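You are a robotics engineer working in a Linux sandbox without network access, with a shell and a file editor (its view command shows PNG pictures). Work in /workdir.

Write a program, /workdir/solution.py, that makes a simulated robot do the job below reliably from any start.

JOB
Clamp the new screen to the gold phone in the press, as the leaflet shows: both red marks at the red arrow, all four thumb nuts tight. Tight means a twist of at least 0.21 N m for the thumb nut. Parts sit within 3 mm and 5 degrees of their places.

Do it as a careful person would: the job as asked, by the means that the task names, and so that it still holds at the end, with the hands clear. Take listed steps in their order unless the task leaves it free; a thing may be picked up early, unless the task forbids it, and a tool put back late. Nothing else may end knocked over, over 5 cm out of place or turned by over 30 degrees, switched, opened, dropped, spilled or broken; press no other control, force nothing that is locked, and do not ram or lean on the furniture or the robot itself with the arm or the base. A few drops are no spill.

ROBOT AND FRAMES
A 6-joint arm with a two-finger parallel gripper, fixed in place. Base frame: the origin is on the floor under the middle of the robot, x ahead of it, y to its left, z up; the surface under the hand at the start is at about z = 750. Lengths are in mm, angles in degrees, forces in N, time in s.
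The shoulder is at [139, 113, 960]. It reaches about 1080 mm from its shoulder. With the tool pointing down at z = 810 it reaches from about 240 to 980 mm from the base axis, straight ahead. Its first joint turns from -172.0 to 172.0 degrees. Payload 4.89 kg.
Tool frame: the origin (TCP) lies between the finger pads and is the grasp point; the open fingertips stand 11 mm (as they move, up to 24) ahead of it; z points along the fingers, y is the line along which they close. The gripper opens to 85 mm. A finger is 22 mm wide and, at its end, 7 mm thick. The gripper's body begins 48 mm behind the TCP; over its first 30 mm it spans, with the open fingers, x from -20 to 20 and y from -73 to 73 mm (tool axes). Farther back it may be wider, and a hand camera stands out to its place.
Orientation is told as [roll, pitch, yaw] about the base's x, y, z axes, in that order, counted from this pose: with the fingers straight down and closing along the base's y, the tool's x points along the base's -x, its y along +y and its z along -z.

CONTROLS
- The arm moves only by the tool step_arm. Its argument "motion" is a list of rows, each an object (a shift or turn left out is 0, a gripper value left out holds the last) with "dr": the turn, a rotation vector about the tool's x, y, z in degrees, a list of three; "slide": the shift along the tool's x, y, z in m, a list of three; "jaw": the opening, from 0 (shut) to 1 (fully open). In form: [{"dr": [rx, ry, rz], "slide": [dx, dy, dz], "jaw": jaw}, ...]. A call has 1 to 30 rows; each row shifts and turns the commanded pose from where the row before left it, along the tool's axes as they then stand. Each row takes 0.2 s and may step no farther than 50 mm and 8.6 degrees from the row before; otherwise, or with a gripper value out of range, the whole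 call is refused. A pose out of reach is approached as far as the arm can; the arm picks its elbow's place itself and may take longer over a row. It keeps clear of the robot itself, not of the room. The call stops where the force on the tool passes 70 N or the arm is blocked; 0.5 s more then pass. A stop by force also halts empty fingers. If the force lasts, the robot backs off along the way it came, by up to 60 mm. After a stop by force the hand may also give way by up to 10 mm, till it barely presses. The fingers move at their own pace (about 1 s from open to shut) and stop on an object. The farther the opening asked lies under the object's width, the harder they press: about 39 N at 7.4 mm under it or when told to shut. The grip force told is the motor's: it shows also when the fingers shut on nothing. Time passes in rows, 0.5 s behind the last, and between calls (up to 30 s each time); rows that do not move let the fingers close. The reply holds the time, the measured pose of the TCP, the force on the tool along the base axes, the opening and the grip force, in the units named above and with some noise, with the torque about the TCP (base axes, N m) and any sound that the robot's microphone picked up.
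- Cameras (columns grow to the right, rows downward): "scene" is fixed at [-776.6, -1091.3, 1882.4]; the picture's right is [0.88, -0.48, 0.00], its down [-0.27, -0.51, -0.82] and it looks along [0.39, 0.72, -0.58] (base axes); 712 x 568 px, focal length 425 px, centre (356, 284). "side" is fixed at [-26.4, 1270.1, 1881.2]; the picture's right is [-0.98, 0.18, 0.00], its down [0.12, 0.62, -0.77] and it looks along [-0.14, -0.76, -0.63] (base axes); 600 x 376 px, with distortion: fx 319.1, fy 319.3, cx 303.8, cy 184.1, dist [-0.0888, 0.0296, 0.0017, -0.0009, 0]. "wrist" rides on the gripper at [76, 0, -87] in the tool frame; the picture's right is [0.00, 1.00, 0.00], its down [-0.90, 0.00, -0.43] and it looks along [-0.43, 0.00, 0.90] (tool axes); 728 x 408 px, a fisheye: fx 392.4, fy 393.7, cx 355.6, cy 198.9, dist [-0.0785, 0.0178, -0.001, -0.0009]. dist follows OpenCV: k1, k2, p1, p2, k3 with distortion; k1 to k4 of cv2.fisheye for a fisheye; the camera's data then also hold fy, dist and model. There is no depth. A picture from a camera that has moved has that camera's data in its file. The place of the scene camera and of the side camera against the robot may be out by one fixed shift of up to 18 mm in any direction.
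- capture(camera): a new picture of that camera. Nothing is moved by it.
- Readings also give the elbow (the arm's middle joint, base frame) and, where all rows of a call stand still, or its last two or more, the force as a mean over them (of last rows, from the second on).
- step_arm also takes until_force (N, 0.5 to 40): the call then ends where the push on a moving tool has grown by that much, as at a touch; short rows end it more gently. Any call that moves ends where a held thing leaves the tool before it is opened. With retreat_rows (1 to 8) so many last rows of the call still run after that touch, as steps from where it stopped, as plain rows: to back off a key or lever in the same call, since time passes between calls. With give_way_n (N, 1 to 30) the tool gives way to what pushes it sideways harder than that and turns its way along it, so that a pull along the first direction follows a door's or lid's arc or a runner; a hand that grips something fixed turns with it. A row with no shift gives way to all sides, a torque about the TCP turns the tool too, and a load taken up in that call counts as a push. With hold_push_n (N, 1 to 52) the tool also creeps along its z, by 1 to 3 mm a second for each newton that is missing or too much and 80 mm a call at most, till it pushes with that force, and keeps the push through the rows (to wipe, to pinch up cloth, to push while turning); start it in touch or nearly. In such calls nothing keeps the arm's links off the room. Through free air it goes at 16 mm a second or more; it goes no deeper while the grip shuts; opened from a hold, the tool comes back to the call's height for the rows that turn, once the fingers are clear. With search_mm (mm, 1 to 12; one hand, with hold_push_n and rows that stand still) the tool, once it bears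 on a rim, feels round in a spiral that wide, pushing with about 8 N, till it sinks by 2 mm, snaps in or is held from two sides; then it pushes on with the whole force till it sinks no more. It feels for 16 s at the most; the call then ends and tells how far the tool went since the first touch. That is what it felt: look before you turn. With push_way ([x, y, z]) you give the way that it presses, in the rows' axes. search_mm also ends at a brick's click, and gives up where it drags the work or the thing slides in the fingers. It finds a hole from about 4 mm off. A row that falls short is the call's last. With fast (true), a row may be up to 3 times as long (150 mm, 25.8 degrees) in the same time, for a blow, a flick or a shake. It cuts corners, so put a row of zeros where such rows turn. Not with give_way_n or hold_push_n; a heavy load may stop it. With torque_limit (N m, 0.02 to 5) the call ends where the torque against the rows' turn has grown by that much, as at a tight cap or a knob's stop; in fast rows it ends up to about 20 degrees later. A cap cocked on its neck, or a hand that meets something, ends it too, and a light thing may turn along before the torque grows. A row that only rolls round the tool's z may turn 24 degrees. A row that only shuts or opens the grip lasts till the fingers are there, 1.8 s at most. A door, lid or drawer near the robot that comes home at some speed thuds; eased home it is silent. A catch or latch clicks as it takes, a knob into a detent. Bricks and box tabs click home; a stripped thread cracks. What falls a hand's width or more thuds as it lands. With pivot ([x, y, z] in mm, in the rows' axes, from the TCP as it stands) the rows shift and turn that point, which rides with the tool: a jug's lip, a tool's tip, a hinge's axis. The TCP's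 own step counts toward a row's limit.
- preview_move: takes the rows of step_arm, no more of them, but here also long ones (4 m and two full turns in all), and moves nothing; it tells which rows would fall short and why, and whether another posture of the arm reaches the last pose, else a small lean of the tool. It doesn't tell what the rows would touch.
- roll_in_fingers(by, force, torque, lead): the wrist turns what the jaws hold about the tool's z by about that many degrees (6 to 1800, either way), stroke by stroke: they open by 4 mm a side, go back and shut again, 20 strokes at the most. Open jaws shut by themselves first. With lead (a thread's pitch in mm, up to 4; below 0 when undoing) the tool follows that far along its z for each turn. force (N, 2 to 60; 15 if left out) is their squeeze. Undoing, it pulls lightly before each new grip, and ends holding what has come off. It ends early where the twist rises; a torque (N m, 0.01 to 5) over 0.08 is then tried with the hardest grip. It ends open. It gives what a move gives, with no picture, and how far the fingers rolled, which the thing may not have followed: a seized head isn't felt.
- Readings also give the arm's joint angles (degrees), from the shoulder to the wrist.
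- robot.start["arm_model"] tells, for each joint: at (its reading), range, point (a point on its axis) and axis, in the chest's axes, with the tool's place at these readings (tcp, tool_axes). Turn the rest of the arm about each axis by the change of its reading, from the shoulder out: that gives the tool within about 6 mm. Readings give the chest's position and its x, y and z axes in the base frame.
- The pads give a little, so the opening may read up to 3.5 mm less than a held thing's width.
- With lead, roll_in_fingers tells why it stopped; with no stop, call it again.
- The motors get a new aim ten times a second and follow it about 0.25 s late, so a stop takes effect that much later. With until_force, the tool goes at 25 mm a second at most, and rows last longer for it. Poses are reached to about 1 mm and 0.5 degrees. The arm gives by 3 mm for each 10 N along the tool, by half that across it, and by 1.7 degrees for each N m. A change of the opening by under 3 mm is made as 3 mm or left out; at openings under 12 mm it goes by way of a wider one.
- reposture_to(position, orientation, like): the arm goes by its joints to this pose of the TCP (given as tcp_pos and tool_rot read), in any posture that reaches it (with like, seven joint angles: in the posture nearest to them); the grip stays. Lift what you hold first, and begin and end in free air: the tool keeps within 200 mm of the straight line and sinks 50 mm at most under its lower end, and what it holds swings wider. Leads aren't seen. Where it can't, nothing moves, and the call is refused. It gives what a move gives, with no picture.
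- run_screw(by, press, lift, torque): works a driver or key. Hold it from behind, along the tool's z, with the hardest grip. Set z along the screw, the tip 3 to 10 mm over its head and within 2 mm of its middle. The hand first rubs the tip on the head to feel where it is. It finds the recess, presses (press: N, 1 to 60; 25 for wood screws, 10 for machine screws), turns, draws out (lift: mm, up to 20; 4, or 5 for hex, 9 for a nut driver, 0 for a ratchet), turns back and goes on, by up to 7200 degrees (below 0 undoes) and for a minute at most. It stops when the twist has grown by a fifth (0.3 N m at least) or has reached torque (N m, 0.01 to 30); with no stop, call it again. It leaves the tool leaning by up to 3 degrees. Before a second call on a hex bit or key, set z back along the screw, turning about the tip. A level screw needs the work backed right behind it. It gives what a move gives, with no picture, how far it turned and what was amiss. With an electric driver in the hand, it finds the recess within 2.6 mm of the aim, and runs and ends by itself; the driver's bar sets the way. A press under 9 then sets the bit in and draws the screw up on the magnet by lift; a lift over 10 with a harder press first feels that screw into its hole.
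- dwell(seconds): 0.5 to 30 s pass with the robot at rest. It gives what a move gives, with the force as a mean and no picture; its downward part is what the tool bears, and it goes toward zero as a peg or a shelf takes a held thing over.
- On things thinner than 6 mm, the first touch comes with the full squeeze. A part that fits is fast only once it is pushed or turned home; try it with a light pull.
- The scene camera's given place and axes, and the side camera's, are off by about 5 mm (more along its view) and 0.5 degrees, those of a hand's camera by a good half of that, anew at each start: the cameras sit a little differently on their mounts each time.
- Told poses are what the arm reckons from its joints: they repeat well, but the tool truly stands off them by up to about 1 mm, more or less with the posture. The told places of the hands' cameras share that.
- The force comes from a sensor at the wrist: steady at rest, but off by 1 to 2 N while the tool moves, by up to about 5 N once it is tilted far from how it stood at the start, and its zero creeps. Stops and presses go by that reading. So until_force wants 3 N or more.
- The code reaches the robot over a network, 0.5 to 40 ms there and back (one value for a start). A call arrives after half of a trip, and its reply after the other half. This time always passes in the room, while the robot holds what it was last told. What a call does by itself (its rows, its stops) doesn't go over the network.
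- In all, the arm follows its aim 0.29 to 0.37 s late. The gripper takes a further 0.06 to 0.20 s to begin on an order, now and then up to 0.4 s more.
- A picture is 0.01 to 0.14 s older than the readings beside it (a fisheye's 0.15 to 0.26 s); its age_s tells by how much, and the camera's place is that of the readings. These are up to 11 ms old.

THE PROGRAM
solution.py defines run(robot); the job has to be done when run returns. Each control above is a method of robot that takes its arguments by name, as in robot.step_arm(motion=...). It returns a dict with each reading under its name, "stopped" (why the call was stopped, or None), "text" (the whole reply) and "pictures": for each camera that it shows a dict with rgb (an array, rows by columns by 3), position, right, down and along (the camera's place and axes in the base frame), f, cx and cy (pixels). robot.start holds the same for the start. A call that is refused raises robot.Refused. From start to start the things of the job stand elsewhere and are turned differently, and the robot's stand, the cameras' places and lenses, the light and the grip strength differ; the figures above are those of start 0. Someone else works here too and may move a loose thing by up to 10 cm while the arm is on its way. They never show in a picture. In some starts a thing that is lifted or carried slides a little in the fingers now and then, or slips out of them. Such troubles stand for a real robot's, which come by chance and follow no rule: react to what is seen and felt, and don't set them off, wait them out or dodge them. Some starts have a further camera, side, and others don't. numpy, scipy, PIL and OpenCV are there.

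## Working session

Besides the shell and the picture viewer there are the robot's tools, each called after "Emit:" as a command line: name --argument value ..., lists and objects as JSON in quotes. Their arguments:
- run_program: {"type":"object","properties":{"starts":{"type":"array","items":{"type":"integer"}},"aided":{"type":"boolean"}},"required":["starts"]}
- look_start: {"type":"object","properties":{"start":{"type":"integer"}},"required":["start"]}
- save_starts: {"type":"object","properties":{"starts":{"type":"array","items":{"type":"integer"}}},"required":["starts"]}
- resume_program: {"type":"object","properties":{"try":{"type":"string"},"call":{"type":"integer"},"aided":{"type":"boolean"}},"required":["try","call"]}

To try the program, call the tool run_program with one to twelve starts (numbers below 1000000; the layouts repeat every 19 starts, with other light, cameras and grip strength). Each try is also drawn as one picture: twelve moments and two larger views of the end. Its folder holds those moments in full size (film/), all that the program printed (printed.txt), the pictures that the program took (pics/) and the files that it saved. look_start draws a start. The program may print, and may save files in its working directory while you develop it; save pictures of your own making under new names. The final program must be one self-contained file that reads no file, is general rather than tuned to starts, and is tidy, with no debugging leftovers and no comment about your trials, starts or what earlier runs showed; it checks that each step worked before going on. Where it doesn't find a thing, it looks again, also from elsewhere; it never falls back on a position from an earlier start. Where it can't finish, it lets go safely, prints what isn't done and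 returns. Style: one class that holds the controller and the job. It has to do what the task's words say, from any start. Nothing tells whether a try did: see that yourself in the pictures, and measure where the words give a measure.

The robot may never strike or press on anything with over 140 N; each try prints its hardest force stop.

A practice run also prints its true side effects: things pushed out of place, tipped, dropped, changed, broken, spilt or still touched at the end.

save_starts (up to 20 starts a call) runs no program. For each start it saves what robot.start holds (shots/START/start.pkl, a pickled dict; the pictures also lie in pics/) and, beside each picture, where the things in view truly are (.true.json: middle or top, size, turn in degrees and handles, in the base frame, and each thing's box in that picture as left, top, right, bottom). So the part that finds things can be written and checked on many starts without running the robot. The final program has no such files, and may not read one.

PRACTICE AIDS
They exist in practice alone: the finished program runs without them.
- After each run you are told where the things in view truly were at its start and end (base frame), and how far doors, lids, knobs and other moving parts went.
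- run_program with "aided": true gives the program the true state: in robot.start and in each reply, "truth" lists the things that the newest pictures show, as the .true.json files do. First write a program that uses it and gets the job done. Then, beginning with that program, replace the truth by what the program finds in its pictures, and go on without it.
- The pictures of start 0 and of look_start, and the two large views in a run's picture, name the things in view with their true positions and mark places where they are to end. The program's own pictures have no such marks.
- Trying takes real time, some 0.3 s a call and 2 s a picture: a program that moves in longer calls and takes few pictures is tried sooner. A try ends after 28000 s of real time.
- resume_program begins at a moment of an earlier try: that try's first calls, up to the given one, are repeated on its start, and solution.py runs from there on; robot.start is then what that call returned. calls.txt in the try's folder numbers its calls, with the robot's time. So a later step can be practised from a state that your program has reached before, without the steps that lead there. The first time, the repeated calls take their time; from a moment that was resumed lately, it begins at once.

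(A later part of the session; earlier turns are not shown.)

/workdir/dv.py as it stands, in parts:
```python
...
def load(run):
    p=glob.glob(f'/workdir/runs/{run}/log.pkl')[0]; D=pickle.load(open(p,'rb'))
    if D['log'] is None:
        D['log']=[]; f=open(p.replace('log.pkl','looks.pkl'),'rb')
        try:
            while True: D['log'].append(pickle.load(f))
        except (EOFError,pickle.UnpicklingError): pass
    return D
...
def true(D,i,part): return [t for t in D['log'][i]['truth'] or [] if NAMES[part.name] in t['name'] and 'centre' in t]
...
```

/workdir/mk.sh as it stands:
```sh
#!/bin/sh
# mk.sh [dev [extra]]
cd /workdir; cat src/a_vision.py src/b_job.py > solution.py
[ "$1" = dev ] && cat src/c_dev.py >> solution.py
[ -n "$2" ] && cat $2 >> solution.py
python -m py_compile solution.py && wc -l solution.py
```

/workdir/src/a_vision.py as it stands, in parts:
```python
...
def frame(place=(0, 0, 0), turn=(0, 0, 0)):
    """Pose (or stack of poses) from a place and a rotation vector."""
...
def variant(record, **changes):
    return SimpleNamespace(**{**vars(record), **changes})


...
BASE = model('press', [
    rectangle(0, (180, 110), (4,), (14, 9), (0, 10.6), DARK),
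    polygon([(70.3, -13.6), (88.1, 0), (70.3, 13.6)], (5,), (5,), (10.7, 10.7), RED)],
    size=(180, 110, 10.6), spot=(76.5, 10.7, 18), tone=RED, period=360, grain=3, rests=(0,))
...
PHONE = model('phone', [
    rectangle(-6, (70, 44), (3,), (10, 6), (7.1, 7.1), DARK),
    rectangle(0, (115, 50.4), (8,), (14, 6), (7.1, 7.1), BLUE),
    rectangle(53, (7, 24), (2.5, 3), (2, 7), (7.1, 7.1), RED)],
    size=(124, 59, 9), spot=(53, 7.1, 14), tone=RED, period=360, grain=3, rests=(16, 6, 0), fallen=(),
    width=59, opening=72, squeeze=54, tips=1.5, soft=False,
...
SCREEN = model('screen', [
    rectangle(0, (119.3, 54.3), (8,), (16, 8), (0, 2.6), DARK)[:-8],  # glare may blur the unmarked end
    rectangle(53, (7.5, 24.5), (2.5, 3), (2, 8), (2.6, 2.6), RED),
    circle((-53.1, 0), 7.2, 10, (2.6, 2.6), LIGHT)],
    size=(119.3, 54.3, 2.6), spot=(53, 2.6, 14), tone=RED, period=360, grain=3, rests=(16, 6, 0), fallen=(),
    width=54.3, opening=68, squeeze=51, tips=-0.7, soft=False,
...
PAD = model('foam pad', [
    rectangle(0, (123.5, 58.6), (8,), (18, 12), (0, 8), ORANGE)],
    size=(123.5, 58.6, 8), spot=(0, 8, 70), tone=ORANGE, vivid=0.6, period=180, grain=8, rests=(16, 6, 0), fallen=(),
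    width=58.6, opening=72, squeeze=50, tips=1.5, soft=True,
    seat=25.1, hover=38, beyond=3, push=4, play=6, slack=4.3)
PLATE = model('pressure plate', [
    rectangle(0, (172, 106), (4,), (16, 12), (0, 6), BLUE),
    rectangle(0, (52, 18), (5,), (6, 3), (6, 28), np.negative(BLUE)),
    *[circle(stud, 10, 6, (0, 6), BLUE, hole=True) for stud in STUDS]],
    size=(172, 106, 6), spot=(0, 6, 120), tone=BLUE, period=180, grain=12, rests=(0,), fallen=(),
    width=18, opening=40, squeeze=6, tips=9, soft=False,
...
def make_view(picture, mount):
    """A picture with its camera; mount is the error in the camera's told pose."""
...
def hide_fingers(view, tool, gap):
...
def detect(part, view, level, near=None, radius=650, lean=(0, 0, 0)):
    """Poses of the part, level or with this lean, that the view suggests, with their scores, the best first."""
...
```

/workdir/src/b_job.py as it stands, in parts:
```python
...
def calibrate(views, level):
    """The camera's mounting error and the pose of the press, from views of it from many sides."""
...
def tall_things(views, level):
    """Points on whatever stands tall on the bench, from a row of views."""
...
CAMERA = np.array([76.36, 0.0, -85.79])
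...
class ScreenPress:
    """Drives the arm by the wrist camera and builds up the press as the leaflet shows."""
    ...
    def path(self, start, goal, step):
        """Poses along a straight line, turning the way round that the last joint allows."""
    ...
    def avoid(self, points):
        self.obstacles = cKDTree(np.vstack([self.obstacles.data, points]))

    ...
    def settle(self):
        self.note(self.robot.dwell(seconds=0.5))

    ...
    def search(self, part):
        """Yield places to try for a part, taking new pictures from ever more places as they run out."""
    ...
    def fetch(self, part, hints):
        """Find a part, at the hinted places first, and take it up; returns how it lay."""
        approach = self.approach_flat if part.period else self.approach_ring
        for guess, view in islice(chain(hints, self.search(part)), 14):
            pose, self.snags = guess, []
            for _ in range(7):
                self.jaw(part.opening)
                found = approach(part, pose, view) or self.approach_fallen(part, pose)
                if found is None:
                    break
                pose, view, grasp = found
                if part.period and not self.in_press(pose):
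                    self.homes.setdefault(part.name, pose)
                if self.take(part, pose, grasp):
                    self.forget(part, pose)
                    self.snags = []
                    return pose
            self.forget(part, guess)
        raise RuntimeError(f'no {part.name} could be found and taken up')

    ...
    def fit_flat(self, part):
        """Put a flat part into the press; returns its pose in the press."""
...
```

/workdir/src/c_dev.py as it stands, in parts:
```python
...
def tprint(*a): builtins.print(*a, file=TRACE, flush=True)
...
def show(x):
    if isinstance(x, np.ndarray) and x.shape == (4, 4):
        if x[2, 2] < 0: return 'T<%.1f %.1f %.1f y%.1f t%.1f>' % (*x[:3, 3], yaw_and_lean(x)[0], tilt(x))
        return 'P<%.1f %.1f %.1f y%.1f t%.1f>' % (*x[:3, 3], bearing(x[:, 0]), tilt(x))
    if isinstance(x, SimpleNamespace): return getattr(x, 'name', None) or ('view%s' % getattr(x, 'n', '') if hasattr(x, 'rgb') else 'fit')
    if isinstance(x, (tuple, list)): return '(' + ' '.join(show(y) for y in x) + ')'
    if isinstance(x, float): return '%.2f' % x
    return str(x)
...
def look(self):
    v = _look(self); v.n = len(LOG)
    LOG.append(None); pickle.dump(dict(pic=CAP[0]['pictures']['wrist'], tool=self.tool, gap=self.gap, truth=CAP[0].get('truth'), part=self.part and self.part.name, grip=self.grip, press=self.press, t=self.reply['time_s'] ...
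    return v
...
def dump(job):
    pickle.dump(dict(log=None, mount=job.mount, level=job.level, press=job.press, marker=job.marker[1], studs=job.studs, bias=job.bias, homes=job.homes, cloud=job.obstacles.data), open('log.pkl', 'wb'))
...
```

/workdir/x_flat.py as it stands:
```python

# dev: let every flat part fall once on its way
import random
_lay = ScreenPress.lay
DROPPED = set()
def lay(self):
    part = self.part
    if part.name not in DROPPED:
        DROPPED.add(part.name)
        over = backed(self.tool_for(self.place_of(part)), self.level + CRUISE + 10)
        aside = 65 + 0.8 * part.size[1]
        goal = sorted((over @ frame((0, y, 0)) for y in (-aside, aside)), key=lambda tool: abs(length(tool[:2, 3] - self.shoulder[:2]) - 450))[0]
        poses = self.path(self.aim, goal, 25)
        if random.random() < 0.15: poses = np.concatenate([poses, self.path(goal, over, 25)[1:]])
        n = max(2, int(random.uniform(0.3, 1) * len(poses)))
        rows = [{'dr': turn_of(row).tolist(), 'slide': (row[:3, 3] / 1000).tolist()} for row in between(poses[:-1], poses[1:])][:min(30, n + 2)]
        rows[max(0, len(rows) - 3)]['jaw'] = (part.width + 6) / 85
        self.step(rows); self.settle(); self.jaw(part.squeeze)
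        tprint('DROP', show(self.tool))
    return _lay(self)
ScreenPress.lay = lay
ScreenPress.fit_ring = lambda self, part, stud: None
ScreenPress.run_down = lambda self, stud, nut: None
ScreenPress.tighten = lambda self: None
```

Emit:
resume_program --try "059_start99" --call 922 --aided true

```text
start 99: the program ran to its end; ended at 1296 s after 23 calls; force stops 0; side effects: none; picture: runs/061_start99/film.png
truly, at the start (base frame, mm): press base middle [593.0, -291.0, 781.0], turned -81.0 degrees; gold phone body middle [525.0, -168.0, 770.0], turned -89.0 degrees; new screen middle [524.0, -78.0, 767.0], turned -89.0 degrees; orange foam pad middle [650.0, -121.0, 770.0], turned 1.0 degrees; blue pressure plate middle [584.0, -433.0, 764.0], turned -90.0 degrees; yellow buffer middle [374.0, -451.0, 756.0], turned -44.0 degrees; yellow buffer middle [382.0, -295.0, 756.0], turned 141.0 degrees; yellow buffer middle [406.0, -357.0, 756.0], turned -171.0 degrees; yellow buffer middle [453.0, -370.0, 756.0], turned 124.0 degrees; thumb nut middle [461.0, -541.0, 763.0], turned -23.0 degrees; thumb nut middle [501.0, -590.0, 763.0], turned -90.0 degrees; thumb nut middle [611.0, -612.0, 763.0], turned 90.0 degrees; thumb nut middle [770.0, -605.0, 757.0], turned -175.0 degrees; ribbed plywood board middle [572.0, -122.0, 758.0], turned -89.0 degrees; pink cloth middle [445.0, 108.0, 772.0], its own corners [[403.0, 208.0, 751.0], [405.0, 122.0, 751.0], [507.0, 8.0, 751.0], [511.0, 138.0, 751.0]], 24% lying open; press leaflet middle [827.0, -358.0, 883.0], turned -92.0 degrees
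truly, at the end (base frame, mm): press base middle [593.0, -291.0, 781.0], turned -81.0 degrees; blue pressure plate middle [593.0, -291.0, 797.0], turned -81.0 degrees; yellow buffer middle [515.0, -262.0, 795.0], turned 2.0 degrees; yellow buffer middle [670.0, -321.0, 795.0], turned 14.0 degrees; yellow buffer middle [528.0, -343.0, 795.0], turned -75.0 degrees; yellow buffer middle [658.0, -240.0, 795.0], turned 16.0 degrees; thumb nut middle [670.0, -320.0, 809.0], turned -62.0 degrees; thumb nut middle [528.0, -343.0, 809.0], turned 24.0 degrees; thumb nut middle [657.0, -239.0, 809.0], turned 22.0 degrees; thumb nut middle [515.0, -262.0, 809.0], turned -61.0 degrees; plywood peg board middle [529.0, -563.0, 755.0], turned -90.0 degrees; ribbed plywood board middle [572.0, -122.0, 758.0], turned -89.0 degrees; press leaflet middle [827.0, -358.0, 883.0], turned -92.0 degrees; sim reader middle [511.0, -691.0, 765.0], turned -92.0 degrees; shield can middle [567.0, -693.0, 764.0], turned -92.0 degrees; rear camera middle [623.0, -695.0, 766.0], turned -92.0 degrees
```

```bash
cd /workdir; cat runs/061_start99/trace.txt | cut -c1-300
```

```text
start 1230.6 F [0.3, -0.7, -0.5] Tz 0.02 38.2  pla[593, -291][783, 811]/t0/y-81 bas[593, -291][750, 811]/t0/y-81 nut[515, -262][802, 817]/t0/y-61 nut[528, -343][802, 817]/t0/y107 nut[657, -239][801, 816]/t0/y22 nut[670, -320][802, 817]/t0/y-62 buf[515, -262][789, 801]/t0/y2 buf[528, -343][789, 801]/
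jaw 1231.8 F [0.3, -0.9, 0.0] Tz 0.04 26.1  
hold0 1236.4 F [0.6, -0.4, 0.0] Tz 0.01 26.1  
hold1 1241.0 F [0.6, -0.8, -0.1] Tz 0.0 26.1  buf[670, -321][789, 801]/t0/y14
hold2 1245.7 F [0.4, -1.0, -0.3] Tz 0.0 26.1  buf[658, -240][789, 801]/t0/y16
hold3 1250.3 F [0.6, -1.0, -0.2] Tz 0.0 26.1  
hold4 1254.9 F [0.7, -1.2, 0.2] Tz 0.0 26.1  
hold5 1259.5 F [0.5, -1.1, -0.1] Tz 0.0 26.1  
hold6 1264.2 F [0.5, -1.1, -0.4] Tz 0.01 26.1  
hold7 1268.8 F [0.5, -1.0, -0.1] Tz 0.01 26.1  
hold8 1273.4 F [0.6, -1.0, -0.2] Tz 0.01 26.1  
hold9 1278.0 F [0.6, -0.8, -0.2] Tz 0.01 26.1  
hold10 1282.7 F [0.7, -1.1, -0.1] Tz 0.01 26.1  
hold11 1287.3 F [0.5, -0.9, -0.1] Tz 0.01 26.1  
roll 1288.5 F [0.1, -0.7, 0.0] Tz 0.05 26.1  nut[528, -343][801, 816]/t0/y47
roll0 1289.3 F [0.6, -0.8, -0.3] Tz 0.05 26.1  nut[528, -343][801, 816]/t0/y44
roll1 1290.2 F [0.3, -0.7, -0.2] Tz 0.05 26.1  nut[528, -343][801, 816]/t0/y41
roll2 1291.0 F [0.4, -0.8, -0.4] Tz 0.04 26.1  nut[528, -343][801, 816]/t0/y38
roll3 1291.8 F [-0.1, -0.7, -0.2] Tz 0.05 26.1  nut[528, -343][801, 816]/t0/y35
roll4 1292.6 F [0.1, -0.7, 0.1] Tz 0.06 26.1  nut[528, -343][801, 816]/t0/y32
roll5 1293.5 F [-0.1, -1.5, -0.4] Tz 0.15 26.1  nut[528, -343][801, 816]/t0/y30
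roll6 1294.3 F [0.3, -0.8, -0.2] Tz 0.23 26.1  nut[528, -343][801, 816]/t0/y27
roll7 1295.1 F [0.6, -1.2, -0.3] Tz 0.21 26.1  nut[528, -343][801, 816]/t0/y24
open 1296.3 F [0.2, -0.7, -0.1] Tz 0.01 38.2  
```

```bash
cd /workdir; sed -n 600,652p runs/050_start62/trace.txt | grep -v refine | cut -c1-190; ls -d runs/05[1-6]*
```

```text
    nudge T<637.5 -219.7 832.6 y6.7 t0.1> F [-4.0, -0.4, 0.4] T 0.05 gap 26.0 18.4  TRUE[[637.0, -220.0] z[802.0, 817.0] y-16 t0] 
    nudge T<637.6 -219.7 832.6 y1.8 t0.1> F [-4.6, -0.8, 0.6] T 0.06 gap 26.0 18.8  TRUE[[637.0, -220.0] z[802.0, 817.0] y-21 t0] 
    nudge T<637.6 -219.7 832.6 y-3.4 t0.2> F [-4.7, 0.0, 0.2] T 0.04 gap 26.0 18.1  TRUE[[637.0, -220.0] z[802.0, 817.0] y-26 t0] 
    nudge T<637.6 -219.7 832.6 y-8.3 t0.1> F [-3.7, -0.2, 1.2] T 0.06 gap 26.0 18.2  TRUE[[637.0, -220.0] z[802.0, 817.0] y-31 t0] 
    nudge T<637.6 -219.8 832.5 y-13.4 t0.2> F [-4.4, -1.0, 1.0] T 0.06 gap 26.0 18.1  TRUE[[637.0, -220.0] z[802.0, 817.0] y-36 t0] 
    nudge T<637.6 -219.8 832.5 y-18.3 t0.2> F [-4.4, -0.4, 0.4] T 0.04 gap 26.0 18.5  TRUE[[637.0, -220.0] z[802.0, 817.0] y-41 t0] 
    nudge T<637.6 -219.9 832.5 y-23.2 t0.2> F [-4.4, 0.3, 0.5] T 0.06 gap 26.0 18.0  TRUE[[637.0, -220.0] z[802.0, 817.0] y-46 t0] 
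    nudge T<637.6 -219.9 832.5 y-28.1 t0.2> F [-4.4, -0.2, -0.2] T 0.05 gap 26.0 18.6  TRUE[[637.0, -220.0] z[802.0, 817.0] y-51 t0] 
    nudge T<637.6 -219.9 832.5 y-33.2 t0.2> F [-4.6, 0.0, 0.6] T 0.06 gap 26.0 18.3  TRUE[[637.0, -220.0] z[802.0, 817.0] y-56 t0] 
  ease (3 0.12 90 22) -> (0.03 0) 
        track (pressure plate P<566.6 -178.4 783.2 y-179.3 t0.0> (view122)) -> P<565.6 -178.1 783.3 y180.0 t0.2> TRUE[[565.0, -178.0] z[783.0, 811.0] y0 t0] #122
      follow_press  -> True P<565.6 -178.8 750.1 y-179.3 t0.0>TRUE[[565.0, -179.0] z[750.0, 811.0] y-180 t0]
    ring_on (thumb nut 0) -> P<493.2 -219.7 802.0 y0.0 t0.0> 
    feel (T<493.2 -219.7 830.5 y47.1 t0.0>) -> True T<493.3 -219.5 830.3 y47.2 t0.3> F[-0.8, -1.1, 0.3]
    nudge T<493.6 -219.7 830.5 y42.0 t0.3> F [-0.7, -1.0, 0.3] T 0.05 gap 28.0 22.3  TRUE[[493.0, -220.0] z[802.0, 817.0] y-3 t0] 
    nudge T<493.6 -219.7 830.4 y37.1 t0.3> F [-0.8, -0.8, 0.3] T 0.07 gap 28.0 22.6  TRUE[[493.0, -220.0] z[802.0, 817.0] y-8 t0] 
    nudge T<493.6 -219.8 830.4 y32.2 t0.3> F [-0.7, -1.0, 0.1] T 0.05 gap 28.0 22.8  TRUE[[493.0, -220.0] z[802.0, 817.0] y-13 t0] 
    nudge T<493.6 -219.8 830.4 y26.9 t0.3> F [-0.7, -1.1, 0.1] T 0.07 gap 28.0 22.7  TRUE[[493.0, -220.0] z[802.0, 817.0] y-18 t0] 
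    nudge T<493.6 -219.8 830.4 y22.0 t0.3> F [-0.8, -1.2, 0.3] T 0.06 gap 28.0 23.6  TRUE[[493.0, -220.0] z[802.0, 817.0] y-23 t0] 
    nudge T<493.6 -219.9 830.4 y17.2 t0.3> F [-0.8, -1.3, 0.3] T 0.06 gap 28.0 22.9  TRUE[[493.0, -220.0] z[802.0, 817.0] y-28 t0] 
    nudge T<493.6 -219.9 830.4 y12.1 t0.3> F [-1.0, -0.8, 0.1] T 0.05 gap 28.0 23.0  TRUE[[493.0, -220.0] z[802.0, 817.0] y-33 t0] 
    nudge T<493.6 -219.9 830.3 y7.0 t0.3> F [-1.0, -1.1, 0.0] T 0.06 gap 28.0 22.7  TRUE[[493.0, -220.0] z[802.0, 817.0] y-38 t0] 
    nudge T<493.6 -219.9 830.3 y2.0 t0.3> F [-0.7, -0.8, 0.2] T 0.06 gap 28.0 22.9  TRUE[[493.0, -220.0] z[801.0, 816.0] y-43 t0] 
    nudge T<493.6 -220.0 830.3 y-2.8 t0.3> F [-1.0, -1.0, 0.2] T 0.07 gap 28.0 22.5  TRUE[[493.0, -220.0] z[801.0, 816.0] y-48 t0] 
    nudge T<493.6 -220.0 830.3 y-7.7 t0.3> F [-0.9, -1.2, 0.2] T 0.06 gap 28.0 23.4  TRUE[[493.0, -220.0] z[801.0, 816.0] y-53 t0] 
WATCH t=1209.0 orange ([775.0, 784.0], 0) rows 1 ['dr']
    nudge T<493.6 -220.0 830.3 y-12.9 t0.3> F [-0.7, -1.0, -0.1] T 0.05 gap 28.0 23.4  TRUE[[493.0, -220.0] z[801.0, 816.0] y-58 t0] 
WATCH t=1209.9 orange ([775.0, 783.0], 0) rows 1 ['dr']
    nudge T<493.3 -219.9 829.8 y-18.1 t0.3> F [-0.8, -1.0, 0.3] T 0.05 gap 28.0 22.9  TRUE[[493.0, -220.0] z[801.0, 816.0] y-63 t0] 
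    nudge T<493.8 -220.1 829.4 y-23.0 t0.1> F [-0.4, -1.0, -0.1] T 0.04 gap 28.0 22.7  TRUE[[494.0, -220.0] z[801.0, 816.0] y-70 t0] 
    nudge T<493.8 -220.0 829.4 y-27.7 t0.2> F [2.6, -1.2, 0.1] T 0.06 gap 28.0 23.3  TRUE[[494.0, -220.0] z[801.0, 816.0] y-75 t0] 
    nudge T<493.9 -220.0 829.4 y-32.9 t0.2> F [2.5, -1.3, -0.2] T 0.06 gap 28.0 22.8  TRUE[[494.0, -220.0] z[801.0, 816.0] y-80 t0] 
    nudge T<493.9 -219.9 829.4 y-37.9 t0.2> F [3.3, -2.3, -0.1] T 0.07 gap 28.0 23.3  TRUE[[494.0, -220.0] z[801.0, 816.0] y-85 t0] 
    nudge T<493.9 -219.9 829.4 y-43.0 t0.2> F [3.5, -2.1, -0.2] T 0.05 gap 28.0 23.1  TRUE[[494.0, -220.0] z[801.0, 816.0] y-90 t0] 
  ease (0 0.12 90 22) -> (0.02 0) 
        track (pressure plate P<566.6 -178.4 783.2 y-179.3 t0.0> (view124)) -> P<566.6 -179.3 783.2 y-179.6 t0.1> TRUE[[566.0, -179.0] z[783.0, 811.0] y0 t0] #124
      follow_press  -> True P<565.6 -178.8 750.1 y-179.3 t0.0>TRUE[[566.0, -179.0] z[750.0, 811.0] y-180 t0]
    ring_on (thumb nut 1) -> P<637.6 -136.8 803.0 y0.0 t0.0> 
    feel (T<637.6 -136.8 831.6 y63.6 t0.0>) -> True T<638.2 -136.7 831.7 y63.5 t0.1> F[-0.8, -1.0, 0.9]
    nudge T<637.9 -136.5 831.9 y58.6 t0.1> F [-0.8, -0.8, 0.2] T 0.06 gap 26.0 17.9  TRUE[[637.0, -137.0] z[802.0, 817.0] y80 t0] 
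    nudge T<637.9 -136.6 831.9 y53.9 t0.1> F [-0.4, -1.4, 0.2] T 0.05 gap 26.0 18.3  TRUE[[637.0, -137.0] z[802.0, 817.0] y76 t0] 
    nudge T<638.0 -136.6 831.9 y48.7 t0.1> F [-1.0, -0.7, 0.2] T 0.05 gap 26.0 17.4  TRUE[[637.0, -137.0] z[802.0, 817.0] y71 t0] 
    nudge T<638.0 -136.6 831.8 y43.9 t0.1> F [-0.7, -1.0, 0.0] T 0.06 gap 26.0 17.6  TRUE[[637.0, -137.0] z[802.0, 817.0] y66 t0] 
    nudge T<638.0 -136.7 831.8 y38.7 t0.1> F [-0.9, -1.1, 0.1] T 0.07 gap 26.0 18.9  TRUE[[637.0, -137.0] z[802.0, 817.0] y60 t0] 
    nudge T<743.1 -49.4 906.3 y39.1 t26.1> F [-2.0, -1.3, 2.0] T 0.02 gap 81.2 0.5 stopped in row 1: the force on the tool passed its limit at 215 N (the readings are from after the stop); t
  ease (1 0.12 90 22) -> (0.05 0) 
      move (T<492.7 -137.8 864.1 y-29.4 t0.0> 40) -> False T<495.5 -135.6 854.0 y-29.0 t2.5>None
        track (pressure plate P<566.6 -178.4 783.2 y-179.3 t0.0> (view126)) -> P<562.8 -175.1 783.2 y-177.9 t0.1> TRUE[[562.0, -176.0] z[783.0, 811.0] y2 t0] #126
runs/051_start62
runs/052_start62
runs/053_start62
runs/054_start62
runs/055_start62
runs/056_start62
```

```bash
cd /workdir; cat runs/059_start100/pics/005_wrist.json; echo; cat x_drop.py | cut -c1-220 | head -40; wc -c x_flat.py; cat ev.sh; head -c 1500 runs/060_start99/truth0.txt
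```

```text
# dev: let every ring fall once on its way, and only put the nuts on
import random
_thread = ScreenPress.thread
DROPPED = set()
def thread(self, stud):
    key = (self.part.name, stud)
    if key not in DROPPED:
        DROPPED.add(key)
        goal = self.over_stud(stud)
        share = random.uniform(0.15, 0.8)
        poses = self.path(self.aim, goal, 25)
        n = max(2, int(share * len(poses)))
        rows = [{'dr': turn_of(row).tolist(), 'slide': (row[:3, 3] / 1000).tolist()} for row in between(poses[:-1], poses[1:])][:min(30, n + 3)]
        if min(length(p[:2, 3] - self.press[:2, 3]) for p in poses[:n + 3]) > 0:
            rows[max(0, len(rows) - 4)]['jaw'] = (self.part.width + 8) / 85
            self.step(rows); self.jaw(self.part.squeeze)
            tprint('DROP', show(self.tool))
    return _thread(self, stud)
ScreenPress.thread = thread
ScreenPress.fit_nut = lambda self, stud: self.spin(self.fit_ring(NUT, stud), 2)
ScreenPress.tighten = lambda self: None
1181 x_flat.py
#!/bin/bash
# ev.sh run [from] [n]: compact list of events
sed -e 's/^ *//' -e 's/ t0\.[0-9]>/>/g' -e 's/\.0\([],]\)/\1/g' runs/$1/trace.txt | awk "/${2:-fit_flat}/{p=1} p" | python3 -c "
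import sys,re
last=''
for l in sys.stdin:
    l=l.strip(); T=' '.join(re.findall(r'TRUE(\[\[.*?t\d+\])',l)); n=re.findall(r'#\d+',l)
    if l.startswith('locate'): last=l; continue
    if l.startswith('> fit_'): print('\n'+l[2:],end=': ')
    elif l.startswith('DROP'): print('DROP',end=' ')
    elif l.startswith('move'): print('MOVE!'+re.sub(r'.*-> False ','',l)[:75],end=' ')
    elif l.startswith('approach_fallen'): print('\n  fallen',l[19:65] if 'None' not in l else 'None',' '.join(re.findall(r'TRUE(\[\[.*?t\d+\])',last)),*re.findall(r'#\d+',last),end=' ')
    elif l.startswith('approach_') and 'None' in l: print('appr0',*re.findall(r'#\d+',last),end=' ')
    elif l.startswith('take'): print('take' if 'True' in l else 'TAKE!',end=' ')
    elif l.startswith('> put_aside'): print('aside',end=' ')
    elif l.startswith('search'): print('search',end=' ')
    elif l.startswith('sightings'): print('s%d'%l.count('P<'),end=' ')
    elif l.startswith('set_down') : print('down' if '-> True' in l else 'DOWN!'+T,end=' ')
    elif l.startswith('ring_on') and 'None' in l: print('on0',end=' ')
    elif l.startswith('> find_press_again'): print('FPA',end=' ')
    elif l.startswith('> tighten'): print('\ntighten',l[-7:]); break
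print()
" | head -${3:-80} | cut -c1-${W:-330}
[{'name': 'press base', 'centre': [593.0, -291.0, 781.0], 'size': [110.0, 180.0, 61.0], 'yaw': -81.0, 'tilt': 0, 'foot_top_z': [750.0, 811.0]}, {'name': 'gold phone body', 'centre': [593.0, -291.0, 770.0], 'size': [59.0, 124.0, 9.0], 'yaw': -81.0, 'tilt': 0, 'foot_top_z': [766.0, 775.0]}, {'name': 'new screen', 'centre': [593.0, -292.0, 774.0], 'size': [55.0, 120.0, 3.0], 'yaw': -81.0, 'tilt': 0, 'foot_top_z': [773.0, 776.0]}, {'name': 'orange foam pad', 'centre': [593.0, -291.0, 779.0], 'size': [59.0, 124.0, 8.0], 'yaw': 99.0, 'tilt': 0, 'foot_top_z': [775.0, 783.0]}, {'name': 'blue pressure plate', 'centre': [593.0, -291.0, 797.0], 'size': [106.0, 172.0, 28.0], 'yaw': -81.0, 'tilt': 0, 'foot_top_z': [783.0, 811.0]}, {'name': 'yellow buffer', 'centre': [515.0, -262.0, 795.0], 'size': [18.0, 18.0, 12.0], 'yaw': 2.0, 'tilt': 0, 'foot_top_z': [789.0, 801.0]}, {'name': 'yellow buffer', 'centre': [670.0, -320.0, 795.0], 'size': [18.0, 18.0, 12.0], 'yaw': 14.0, 'tilt': 0, 'foot_top_z': [789.0, 801.0]}, {'name': 'yellow buffer', 'centre': [528.0, -343.0, 795.0], 'size': [18.0, 18.0, 12.0], 'yaw': -75.0, 'tilt': 0, 'foot_top_z': [789.0, 801.0]}, {'name': 'yellow buffer', 'centre': [658.0, -239.0, 795.0], 'size': [18.0, 18.0, 12.0], 'yaw': 16.0, 'tilt': 0, 'foot_top_z': [789.0, 801.0]}, {'name': 'thumb nut', 'centre': [670.0, -320.0, 809.0], 'size': [28.0, 28.0, 15.0], 'yaw': -62.0, 'tilt': 0, 'foot_top_z': [802.0, 817.0]}, {'name': 'thumb nut', 'centre': [528.0, -343.0, 809.0], 'sizcat: runs/059_start100/pics/005_wrist.json: No such file or directory
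```

```bash
cd /workdir; python - <<'E'
import json,glob
for f in sorted(glob.glob('shots/0/*true.json')+glob.glob('shots/0/pics/*true.json'))[:3]:
    for t in json.load(open(f)) if isinstance(json.load(open(f)),list) else json.load(open(f)).get('things',[]):
        if 'board' in t['name']: print(f,t)
E
ls shots/0 shots/0/* | head -20
```

```text
shots/0/pics/000_scene.true.json {'name': 'ribbed plywood board', 'centre': [600.0, 42.0, 758.0], 'size': [164.0, 230.0, 16.0], 'yaw': -85.0, 'tilt': 0, 'foot_top_z': [750.0, 766.0], 'box': [472, 264, 532, 297]}
shots/0/pics/000_scene.true.json {'name': 'plywood peg board', 'centre': [601.0, -427.0, 755.0], 'size': [100.0, 216.0, 11.0], 'yaw': -90.0, 'tilt': 0, 'foot_top_z': [750.0, 761.0], 'box': [558, 324, 618, 358]}
shots/0/pics/000_side.true.json {'name': 'ribbed plywood board', 'centre': [600.0, 42.0, 758.0], 'size': [164.0, 230.0, 16.0], 'yaw': -85.0, 'tilt': 0, 'foot_top_z': [750.0, 766.0], 'box': [112, 206, 164, 239]}
shots/0/pics/000_side.true.json {'name': 'plywood peg board', 'centre': [601.0, -427.0, 755.0], 'size': [100.0, 216.0, 11.0], 'yaw': -90.0, 'tilt': 0, 'foot_top_z': [750.0, 761.0], 'box': [135, 161, 174, 175]}
shots/0/pics/000_wrist.true.json {'name': 'ribbed plywood board', 'centre': [600.0, 42.0, 758.0], 'size': [164.0, 230.0, 16.0], 'yaw': -85.0, 'tilt': 0, 'foot_top_z': [750.0, 766.0], 'box': [431, 106, 574, 303]}
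shots/0/pics/000_wrist.true.json {'name': 'plywood peg board', 'centre': [601.0, -427.0, 755.0], 'size': [100.0, 216.0, 11.0], 'yaw': -90.0, 'tilt': 0, 'foot_top_z': [750.0, 761.0], 'box': [72, 127, 169, 290]}
shots/0/start.pkl

shots/0:
pics
start.pkl

shots/0/pics:
000_scene.json
000_scene.png
000_scene.true.json
000_side.json
000_side.png
000_side.true.json
000_wrist.json
000_wrist.png
000_wrist.true.json
```

```bash
cd /workdir; ls runs/059_start100/pics | sed -n 1,16p | tr '\n' ' '; cat runs/059_start100/pics/075_wrist.json; echo; cat x_flat.py | cut -c1-200; grep -n capture runs/059_start100/calls.txt | awk '{split($1,a,":"); printf "%s:%s ", a[1],$2}' | cut -c1-900
```

```text
000_scene.json 000_scene.png 000_side.json 000_side.png 000_wrist.json 000_wrist.png 006_wrist.json 006_wrist.png 009_wrist.json 009_wrist.png 013_wrist.json 013_wrist.png 016_wrist.json 016_wrist.png 020_wrist.json 020_wrist.png {"position": [486.9, -33.3, 956.4], "right": [0.1541, 0.988, -0.0018], "down": [0.8916, -0.1383, 0.4314], "along": [0.4259, -0.0681, -0.9022], "f": 392.4, "cx": 355.6, "cy": 198.9, "fy": 393.7, "dist": [-0.0785, 0.0178, -0.001, -0.0009], "model": "fisheye", "age_s": 0.219}

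# dev: let every flat part fall once on its way
import random
_lay = ScreenPress.lay
DROPPED = set()
def lay(self):
    part = self.part
    if part.name not in DROPPED:
        DROPPED.add(part.name)
        over = backed(self.tool_for(self.place_of(part)), self.level + CRUISE + 10)
        aside = 65 + 0.8 * part.size[1]
        goal = sorted((over @ frame((0, y, 0)) for y in (-aside, aside)), key=lambda tool: abs(length(tool[:2, 3] - self.shoulder[:2]) - 450))[0]
        poses = self.path(self.aim, goal, 25)
        if random.random() < 0.15: poses = np.concatenate([poses, self.path(goal, over, 25)[1:]])
        n = max(2, int(random.uniform(0.3, 1) * len(poses)))
        rows = [{'dr': turn_of(row).tolist(), 'slide': (row[:3, 3] / 1000).tolist()} for row in between(poses[:-1], poses[1:])][:min(30, n + 2)]
        rows[max(0, len(rows) - 3)]['jaw'] = (part.width + 6) / 85
        self.step(rows); self.settle(); self.jaw(part.squeeze)
        tprint('DROP', show(self.tool))
    return _lay(self)
ScreenPress.lay = lay
ScreenPress.fit_ring = lambda self, part, stud: None
ScreenPress.run_down = lambda self, stud, nut: None
ScreenPress.tighten = lambda self: None
5:5.9 8:9.0 11:12.1 14:15.2 17:18.2 20:20.6 23:22.9 26:25.2 29:27.6 32:29.9 35:32.3 38:34.6 41:37.0 45:42.8 48:46.7 51:50.3 54:54.8 57:58.1 61:90.8 64:93.9 72:106.7 75:112.9 79:117.0 87:125.1 90:127.3 94:148.4 97:151.5 105:163.5 108:168.7 113:173.1 116:175.2 120:182.4 123:186.6 126:189.8 133:200.4 136:203.2 144:214.9 147:218.7 155:230.4 158:233.5 166:245.6 169:248.6 177:260.6 180:263.8 188:276.1 191:279.2 200:308.5 203:311.2 206:314.0 209:316.8 212:322.0 215:325.1 218:328.3 221:331.4 225:346.5 228:349.4 235:359.9 238:363.0 246:374.7 249:377.9 257:390.0 260:393.0 268:405.1 271:407.9 279:419.5 282:422.2 290:433.8 293:436.6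 302:451.9 305:454.5 308:457.1 311:459.6 314:462.1 317:464.7 320:467.3 323:473.1 326:475.8 329:478.5 332:481.3 335:484.0 338:486.8 341:489.5 344:496.7 347:499.6 350:502.6 353:505.5 356:508.5 359:511.4 362:514.4 366:537.0 369:540.0 376:550.2 379:553.0 387:564.1 390:567.1 3
```

```bash
cd /workdir; cat > mkst.py <<'E'
# mkst.py try:call:PART ... -> x_st.py : resume harness with the state rebuilt from a try's own pictures
import sys,json,os
from dv import *
def pics(run):
    d=f'runs/{run}'; files=sorted(glob.glob(d+'/pics/*_wrist.png'),key=lambda f:int(os.path.basename(f).split('_')[0]))[1:]
    calls=[int(l.split()[0]) for l in open(d+'/calls.txt') if 'capture' in l]
    return dict(zip(calls[len(calls)-len(files):],files))
def pic(f):
    p=json.load(open(f[:-4]+'.json')); p['rgb']=cv2.imread(f)[...,::-1].copy(); return p
def tool_of(v):
    R=np.array([[0,1,0],[-.9026,0,-.4305],[-.4305,0,.9026]]).T
    cam=frame(CAMERA); cam[:3,:3]=R; return v.told@np.linalg.inv(cam)
def view(f,gap,mount=np.eye(4)):
    v=make_view(pic(f),mount); hide_fingers(v,tool_of(v),gap); return v
def state(run):
    c=f'v/state_{run}.pkl'
    if os.path.exists(c): return pickle.load(open(c,'rb'))
    F=list(pics(run).values()); z=[pic(f)['position'][2] for f in F[:30]]
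    n=next(i for i,h in enumerate(z) if h<1100)
    near,far,around=[view(f,0) for f in F[n-12:n-9]],[view(f,0) for f in F[n-9:n]],[view(f,85) for f in F[n:n+5]]
    fit=calibrate(near+far[::4]+around,750.); level=fit.pose[2,3]
    views=[variant(v,pose=v.told@fit.mount) for v in near+far]
    homes={}
    for part in (PHONE,SCREEN,PAD,PLATE):
        best=max(((p,s) for v in views for p,s in detect(part,v,level+part.rests[0])[:1]),key=lambda x:x[1]); homes[part.name]=best[0].round(4).tolist()
    S=dict(mount=fit.mount.tolist(),press=fit.pose.tolist(),level=float(level),homes=homes,cloud=tall_things(views[3:],level).round().astype(int).tolist())
    pickle.dump(S,open(c,'wb')); return S
if __name__=='__main__':
    r,p=sys.argv[1].split(':'); S=dict(state(r),part=p); print({k:np.array(v)[:3,3].round() for k,v in S['homes'].items()},np.array(S['press'])[:3,3])
    open('x_st.py','w').write('''
S = %r
def build(self):
    self.mount, self.press, self.level = np.array(S['mount']), np.array(S['press']), S['level']
    self.homes = {k: np.array(v) for k, v in S['homes'].items()}; self.avoid(np.array(S['cloud'], float))
    self.settle(); self.aim = self.tool; part = globals()[S['part']]
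    self.marker = (PAD, frame((0, 0, PAD.seat))) if part is PLATE else (BASE, np.eye(4))
    self.views = [self.look()]
    tprint('RESULT', show(self.fit_flat(part)))
ScreenPress.build = build
''' % S)
E
python mkst.py 059_start100:SCREEN && ./mk.sh dev x_st.py; python - <<'E'
import re
s=open('/workdir/solution.py').read().replace('self.search(part)), 14)','self.search(part)), 1)')
open('/workdir/solution.py','w').write(s)
E
```

```text
{'phone': array([564., -45., 765.]), 'screen': array([577.,  43., 765.]), 'foam pad': array([693., -20., 765.]), 'pressure plate': array([ 645., -355.,  749.])} [ 564.09 -178.89  749.23]
1479 solution.py
```

Emit:
resume_program --try "059_start100" --call 136 --aided true

```text
start 100: the program ran to its end; ended at 315 s after 81 calls; force stops 0; side effects: none; picture: runs/062_start100/film.png
truly, at the start (base frame, mm): press base middle [565.0, -179.0, 781.0], turned 91.0 degrees; gold phone body middle [565.0, -45.0, 770.0], turned -99.0 degrees; new screen middle [578.0, 44.0, 767.0], turned -99.0 degrees; orange foam pad middle [695.0, -20.0, 770.0], turned -9.0 degrees; blue pressure plate middle [647.0, -354.0, 764.0], turned -91.0 degrees; yellow buffer middle [456.0, -310.0, 756.0], turned -169.0 degrees; yellow buffer middle [515.0, -366.0, 756.0], turned 75.0 degrees; yellow buffer middle [706.0, -145.0, 756.0], turned 92.0 degrees; yellow buffer middle [444.0, -477.0, 756.0], turned -78.0 degrees; thumb nut middle [378.0, -341.0, 757.0], turned -117.0 degrees; thumb nut middle [587.0, -447.0, 764.0], turned 108.0 degrees; thumb nut middle [630.0, -504.0, 763.0], turned -90.0 degrees; thumb nut middle [659.0, -456.0, 763.0], turned 12.0 degrees; ribbed plywood board middle [618.0, -8.0,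 758.0], turned -99.0 degrees; plywood peg board middle [601.0, -477.0, 755.0], turned -90.0 degrees
truly, at the end (base frame, mm): press base middle [565.0, -179.0, 781.0], turned 91.0 degrees; gold phone body middle [565.0, -179.0, 770.0], turned 91.0 degrees; new screen middle [564.0, -35.0, 763.0], turned 145.0 degrees; orange foam pad middle [695.0, -20.0, 770.0], turned -9.0 degrees; blue pressure plate middle [647.0, -354.0, 764.0], turned -91.0 degrees; yellow buffer middle [456.0, -310.0, 756.0], turned -169.0 degrees; yellow buffer middle [706.0, -145.0, 756.0], turned 92.0 degrees; yellow buffer middle [444.0, -477.0, 756.0], turned -78.0 degrees; thumb nut middle [378.0, -341.0, 757.0], turned -117.0 degrees; thumb nut middle [587.0, -447.0, 764.0], turned 108.0 degrees; thumb nut middle [630.0, -504.0, 763.0], turned -90.0 degrees; thumb nut middle [659.0, -456.0, 763.0], turned 12.0 degrees; ribbed plywood board middle [618.0, -8.0, 758.0], turned -99.0 degrees; pink cloth middle [495.0, 208.0, 772.0], its own corners [[453.0, 308.0, 751.0], [455.0, 222.0, 751.0], [557.0, 108.0, 751.0], [561.0, 238.0, 751.0]], 24% lying open; press leaflet middle [871.0, -339.0, 883.0], turned -95.0 degrees
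Stopped: no screen could be found and taken up.
Not done: phone, screen, foam pad, pressure plate, buffers, thumb nuts, tightening.
END t=315 real=113 cpu=29 mem=203
```

```bash
cd /workdir; grep -v refine runs/062_start100/trace.txt | sed 's/^ *//' | cut -c1-230 | head -70
```

```text
> fit_flat (screen) t=205
> fetch (screen ()) t=205
sightings (screen) -> ((P<562.6 -34.1 755.2 y-125.7 t0.0> view0)) 
locate  -> P<563.2 -35.1 759.7 y-124.7 t7.5> TRUE[[564.0, -35.0] z[756.0, 771.0] y-125 t7] #1
locate  -> P<562.4 -35.0 761.2 y-125.2 t7.9> TRUE[[564.0, -35.0] z[756.0, 771.0] y-125 t7] #2
approach_flat  -> (P<562.4 -35.0 761.2 y-125.2 t7.9> view1 T<564.9 -35.7 780.3 y54.6 t7.9>) 
feel (T<564.9 -35.7 780.3 y54.6 t7.9>) -> False T<566.0 -37.0 787.4 y54.6 t7.8> F[-1.0, 0.4, 1.5]
take  -> False 
locate  -> P<562.4 -35.1 760.8 y-125.1 t8.2> TRUE[[564.0, -35.0] z[756.0, 771.0] y-125 t7] #3
locate  -> P<562.4 -35.0 761.1 y-125.2 t8.3> TRUE[[564.0, -35.0] z[756.0, 771.0] y-125 t7] #4
approach_flat  -> (P<562.4 -35.0 761.1 y-125.2 t8.3> view3 T<563.9 -35.1 778.5 y54.7 t4.8>) 
feel (T<563.7 -35.1 776.5 y54.7 t4.8>) -> False T<564.9 -35.3 786.8 y54.6 t4.8> F[0.3, 0.0, 0.1]
take  -> False 
locate  -> P<562.5 -35.1 761.0 y-124.9 t8.5> TRUE[[564.0, -35.0] z[756.0, 771.0] y-125 t7] #5
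locate  -> P<562.4 -35.1 761.6 y-125.1 t8.6> TRUE[[564.0, -35.0] z[756.0, 771.0] y-125 t7] #6
approach_flat  -> (P<562.4 -35.1 761.6 y-125.1 t8.6> view5 T<575.5 -21.1 779.8 y54.7 t8.6>) 
feel (T<575.2 -21.1 777.8 y54.7 t8.6>) -> False T<576.5 -21.9 789.1 y54.8 t8.4> F[-0.7, 0.6, 1.2]
take  -> False 
locate  -> P<562.6 -35.3 761.5 y-125.0 t8.5> TRUE[[564.0, -35.0] z[756.0, 771.0] y-125 t7] #7
locate  -> P<562.6 -35.2 761.8 y-125.1 t8.5> TRUE[[564.0, -35.0] z[756.0, 771.0] y-125 t7] #8
approach_flat  -> (P<562.6 -35.2 761.8 y-125.1 t8.5> view7 T<563.2 -34.6 777.3 y54.9 t2.9>) 
feel (T<563.1 -34.7 775.3 y54.9 t2.9>) -> False T<563.9 -34.5 784.3 y55.0 t2.7> F[-1.0, 0.9, 2.0]
take  -> False 
locate  -> P<562.9 -35.0 760.7 y-124.9 t8.0> TRUE[[564.0, -35.0] z[756.0, 771.0] y-125 t7] #9
locate  -> P<562.7 -35.0 761.3 y-125.1 t8.3> TRUE[[564.0, -35.0] z[756.0, 771.0] y-125 t7] #10
approach_flat  -> (P<562.7 -35.0 761.3 y-125.1 t8.3> view9 T<570.5 -28.4 779.9 y54.7 t8.3>) 
feel (T<570.3 -28.3 777.9 y54.7 t8.3>) -> False T<571.5 -28.5 788.8 y54.7 t7.9> F[-1.4, 0.3, 1.0]
take  -> False 
locate  -> P<562.7 -35.1 761.3 y-124.9 t8.4> TRUE[[564.0, -35.0] z[756.0, 771.0] y-125 t7] #11
locate  -> P<562.7 -35.1 761.4 y-125.0 t8.5> TRUE[[564.0, -35.0] z[756.0, 771.0] y-125 t7] #12
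approach_flat  -> (P<562.7 -35.1 761.4 y-125.0 t8.5> view11 T<560.3 -43.2 780.9 y54.8 t8.5>) 
feel (T<560.0 -43.2 778.9 y54.8 t8.5>) -> False T<561.9 -43.3 788.4 y54.7 t8.3> F[-1.1, 0.2, 0.5]
take  -> False 
locate  -> P<563.0 -35.3 760.7 y-124.9 t8.5> TRUE[[564.0, -35.0] z[756.0, 771.0] y-125 t7] #13
locate  -> P<562.7 -35.3 761.5 y-125.0 t8.5> TRUE[[564.0, -35.0] z[756.0, 771.0] y-125 t7] #14
approach_flat  -> (P<562.7 -35.3 761.5 y-125.0 t8.5> view13 T<580.9 -14.0 779.3 y54.8 t8.5>) 
feel (T<580.6 -13.9 777.3 y54.8 t8.5>) -> False T<582.6 -14.9 788.8 y54.5 t8.5> F[-0.6, -0.4, 0.9]
take  -> False 
```

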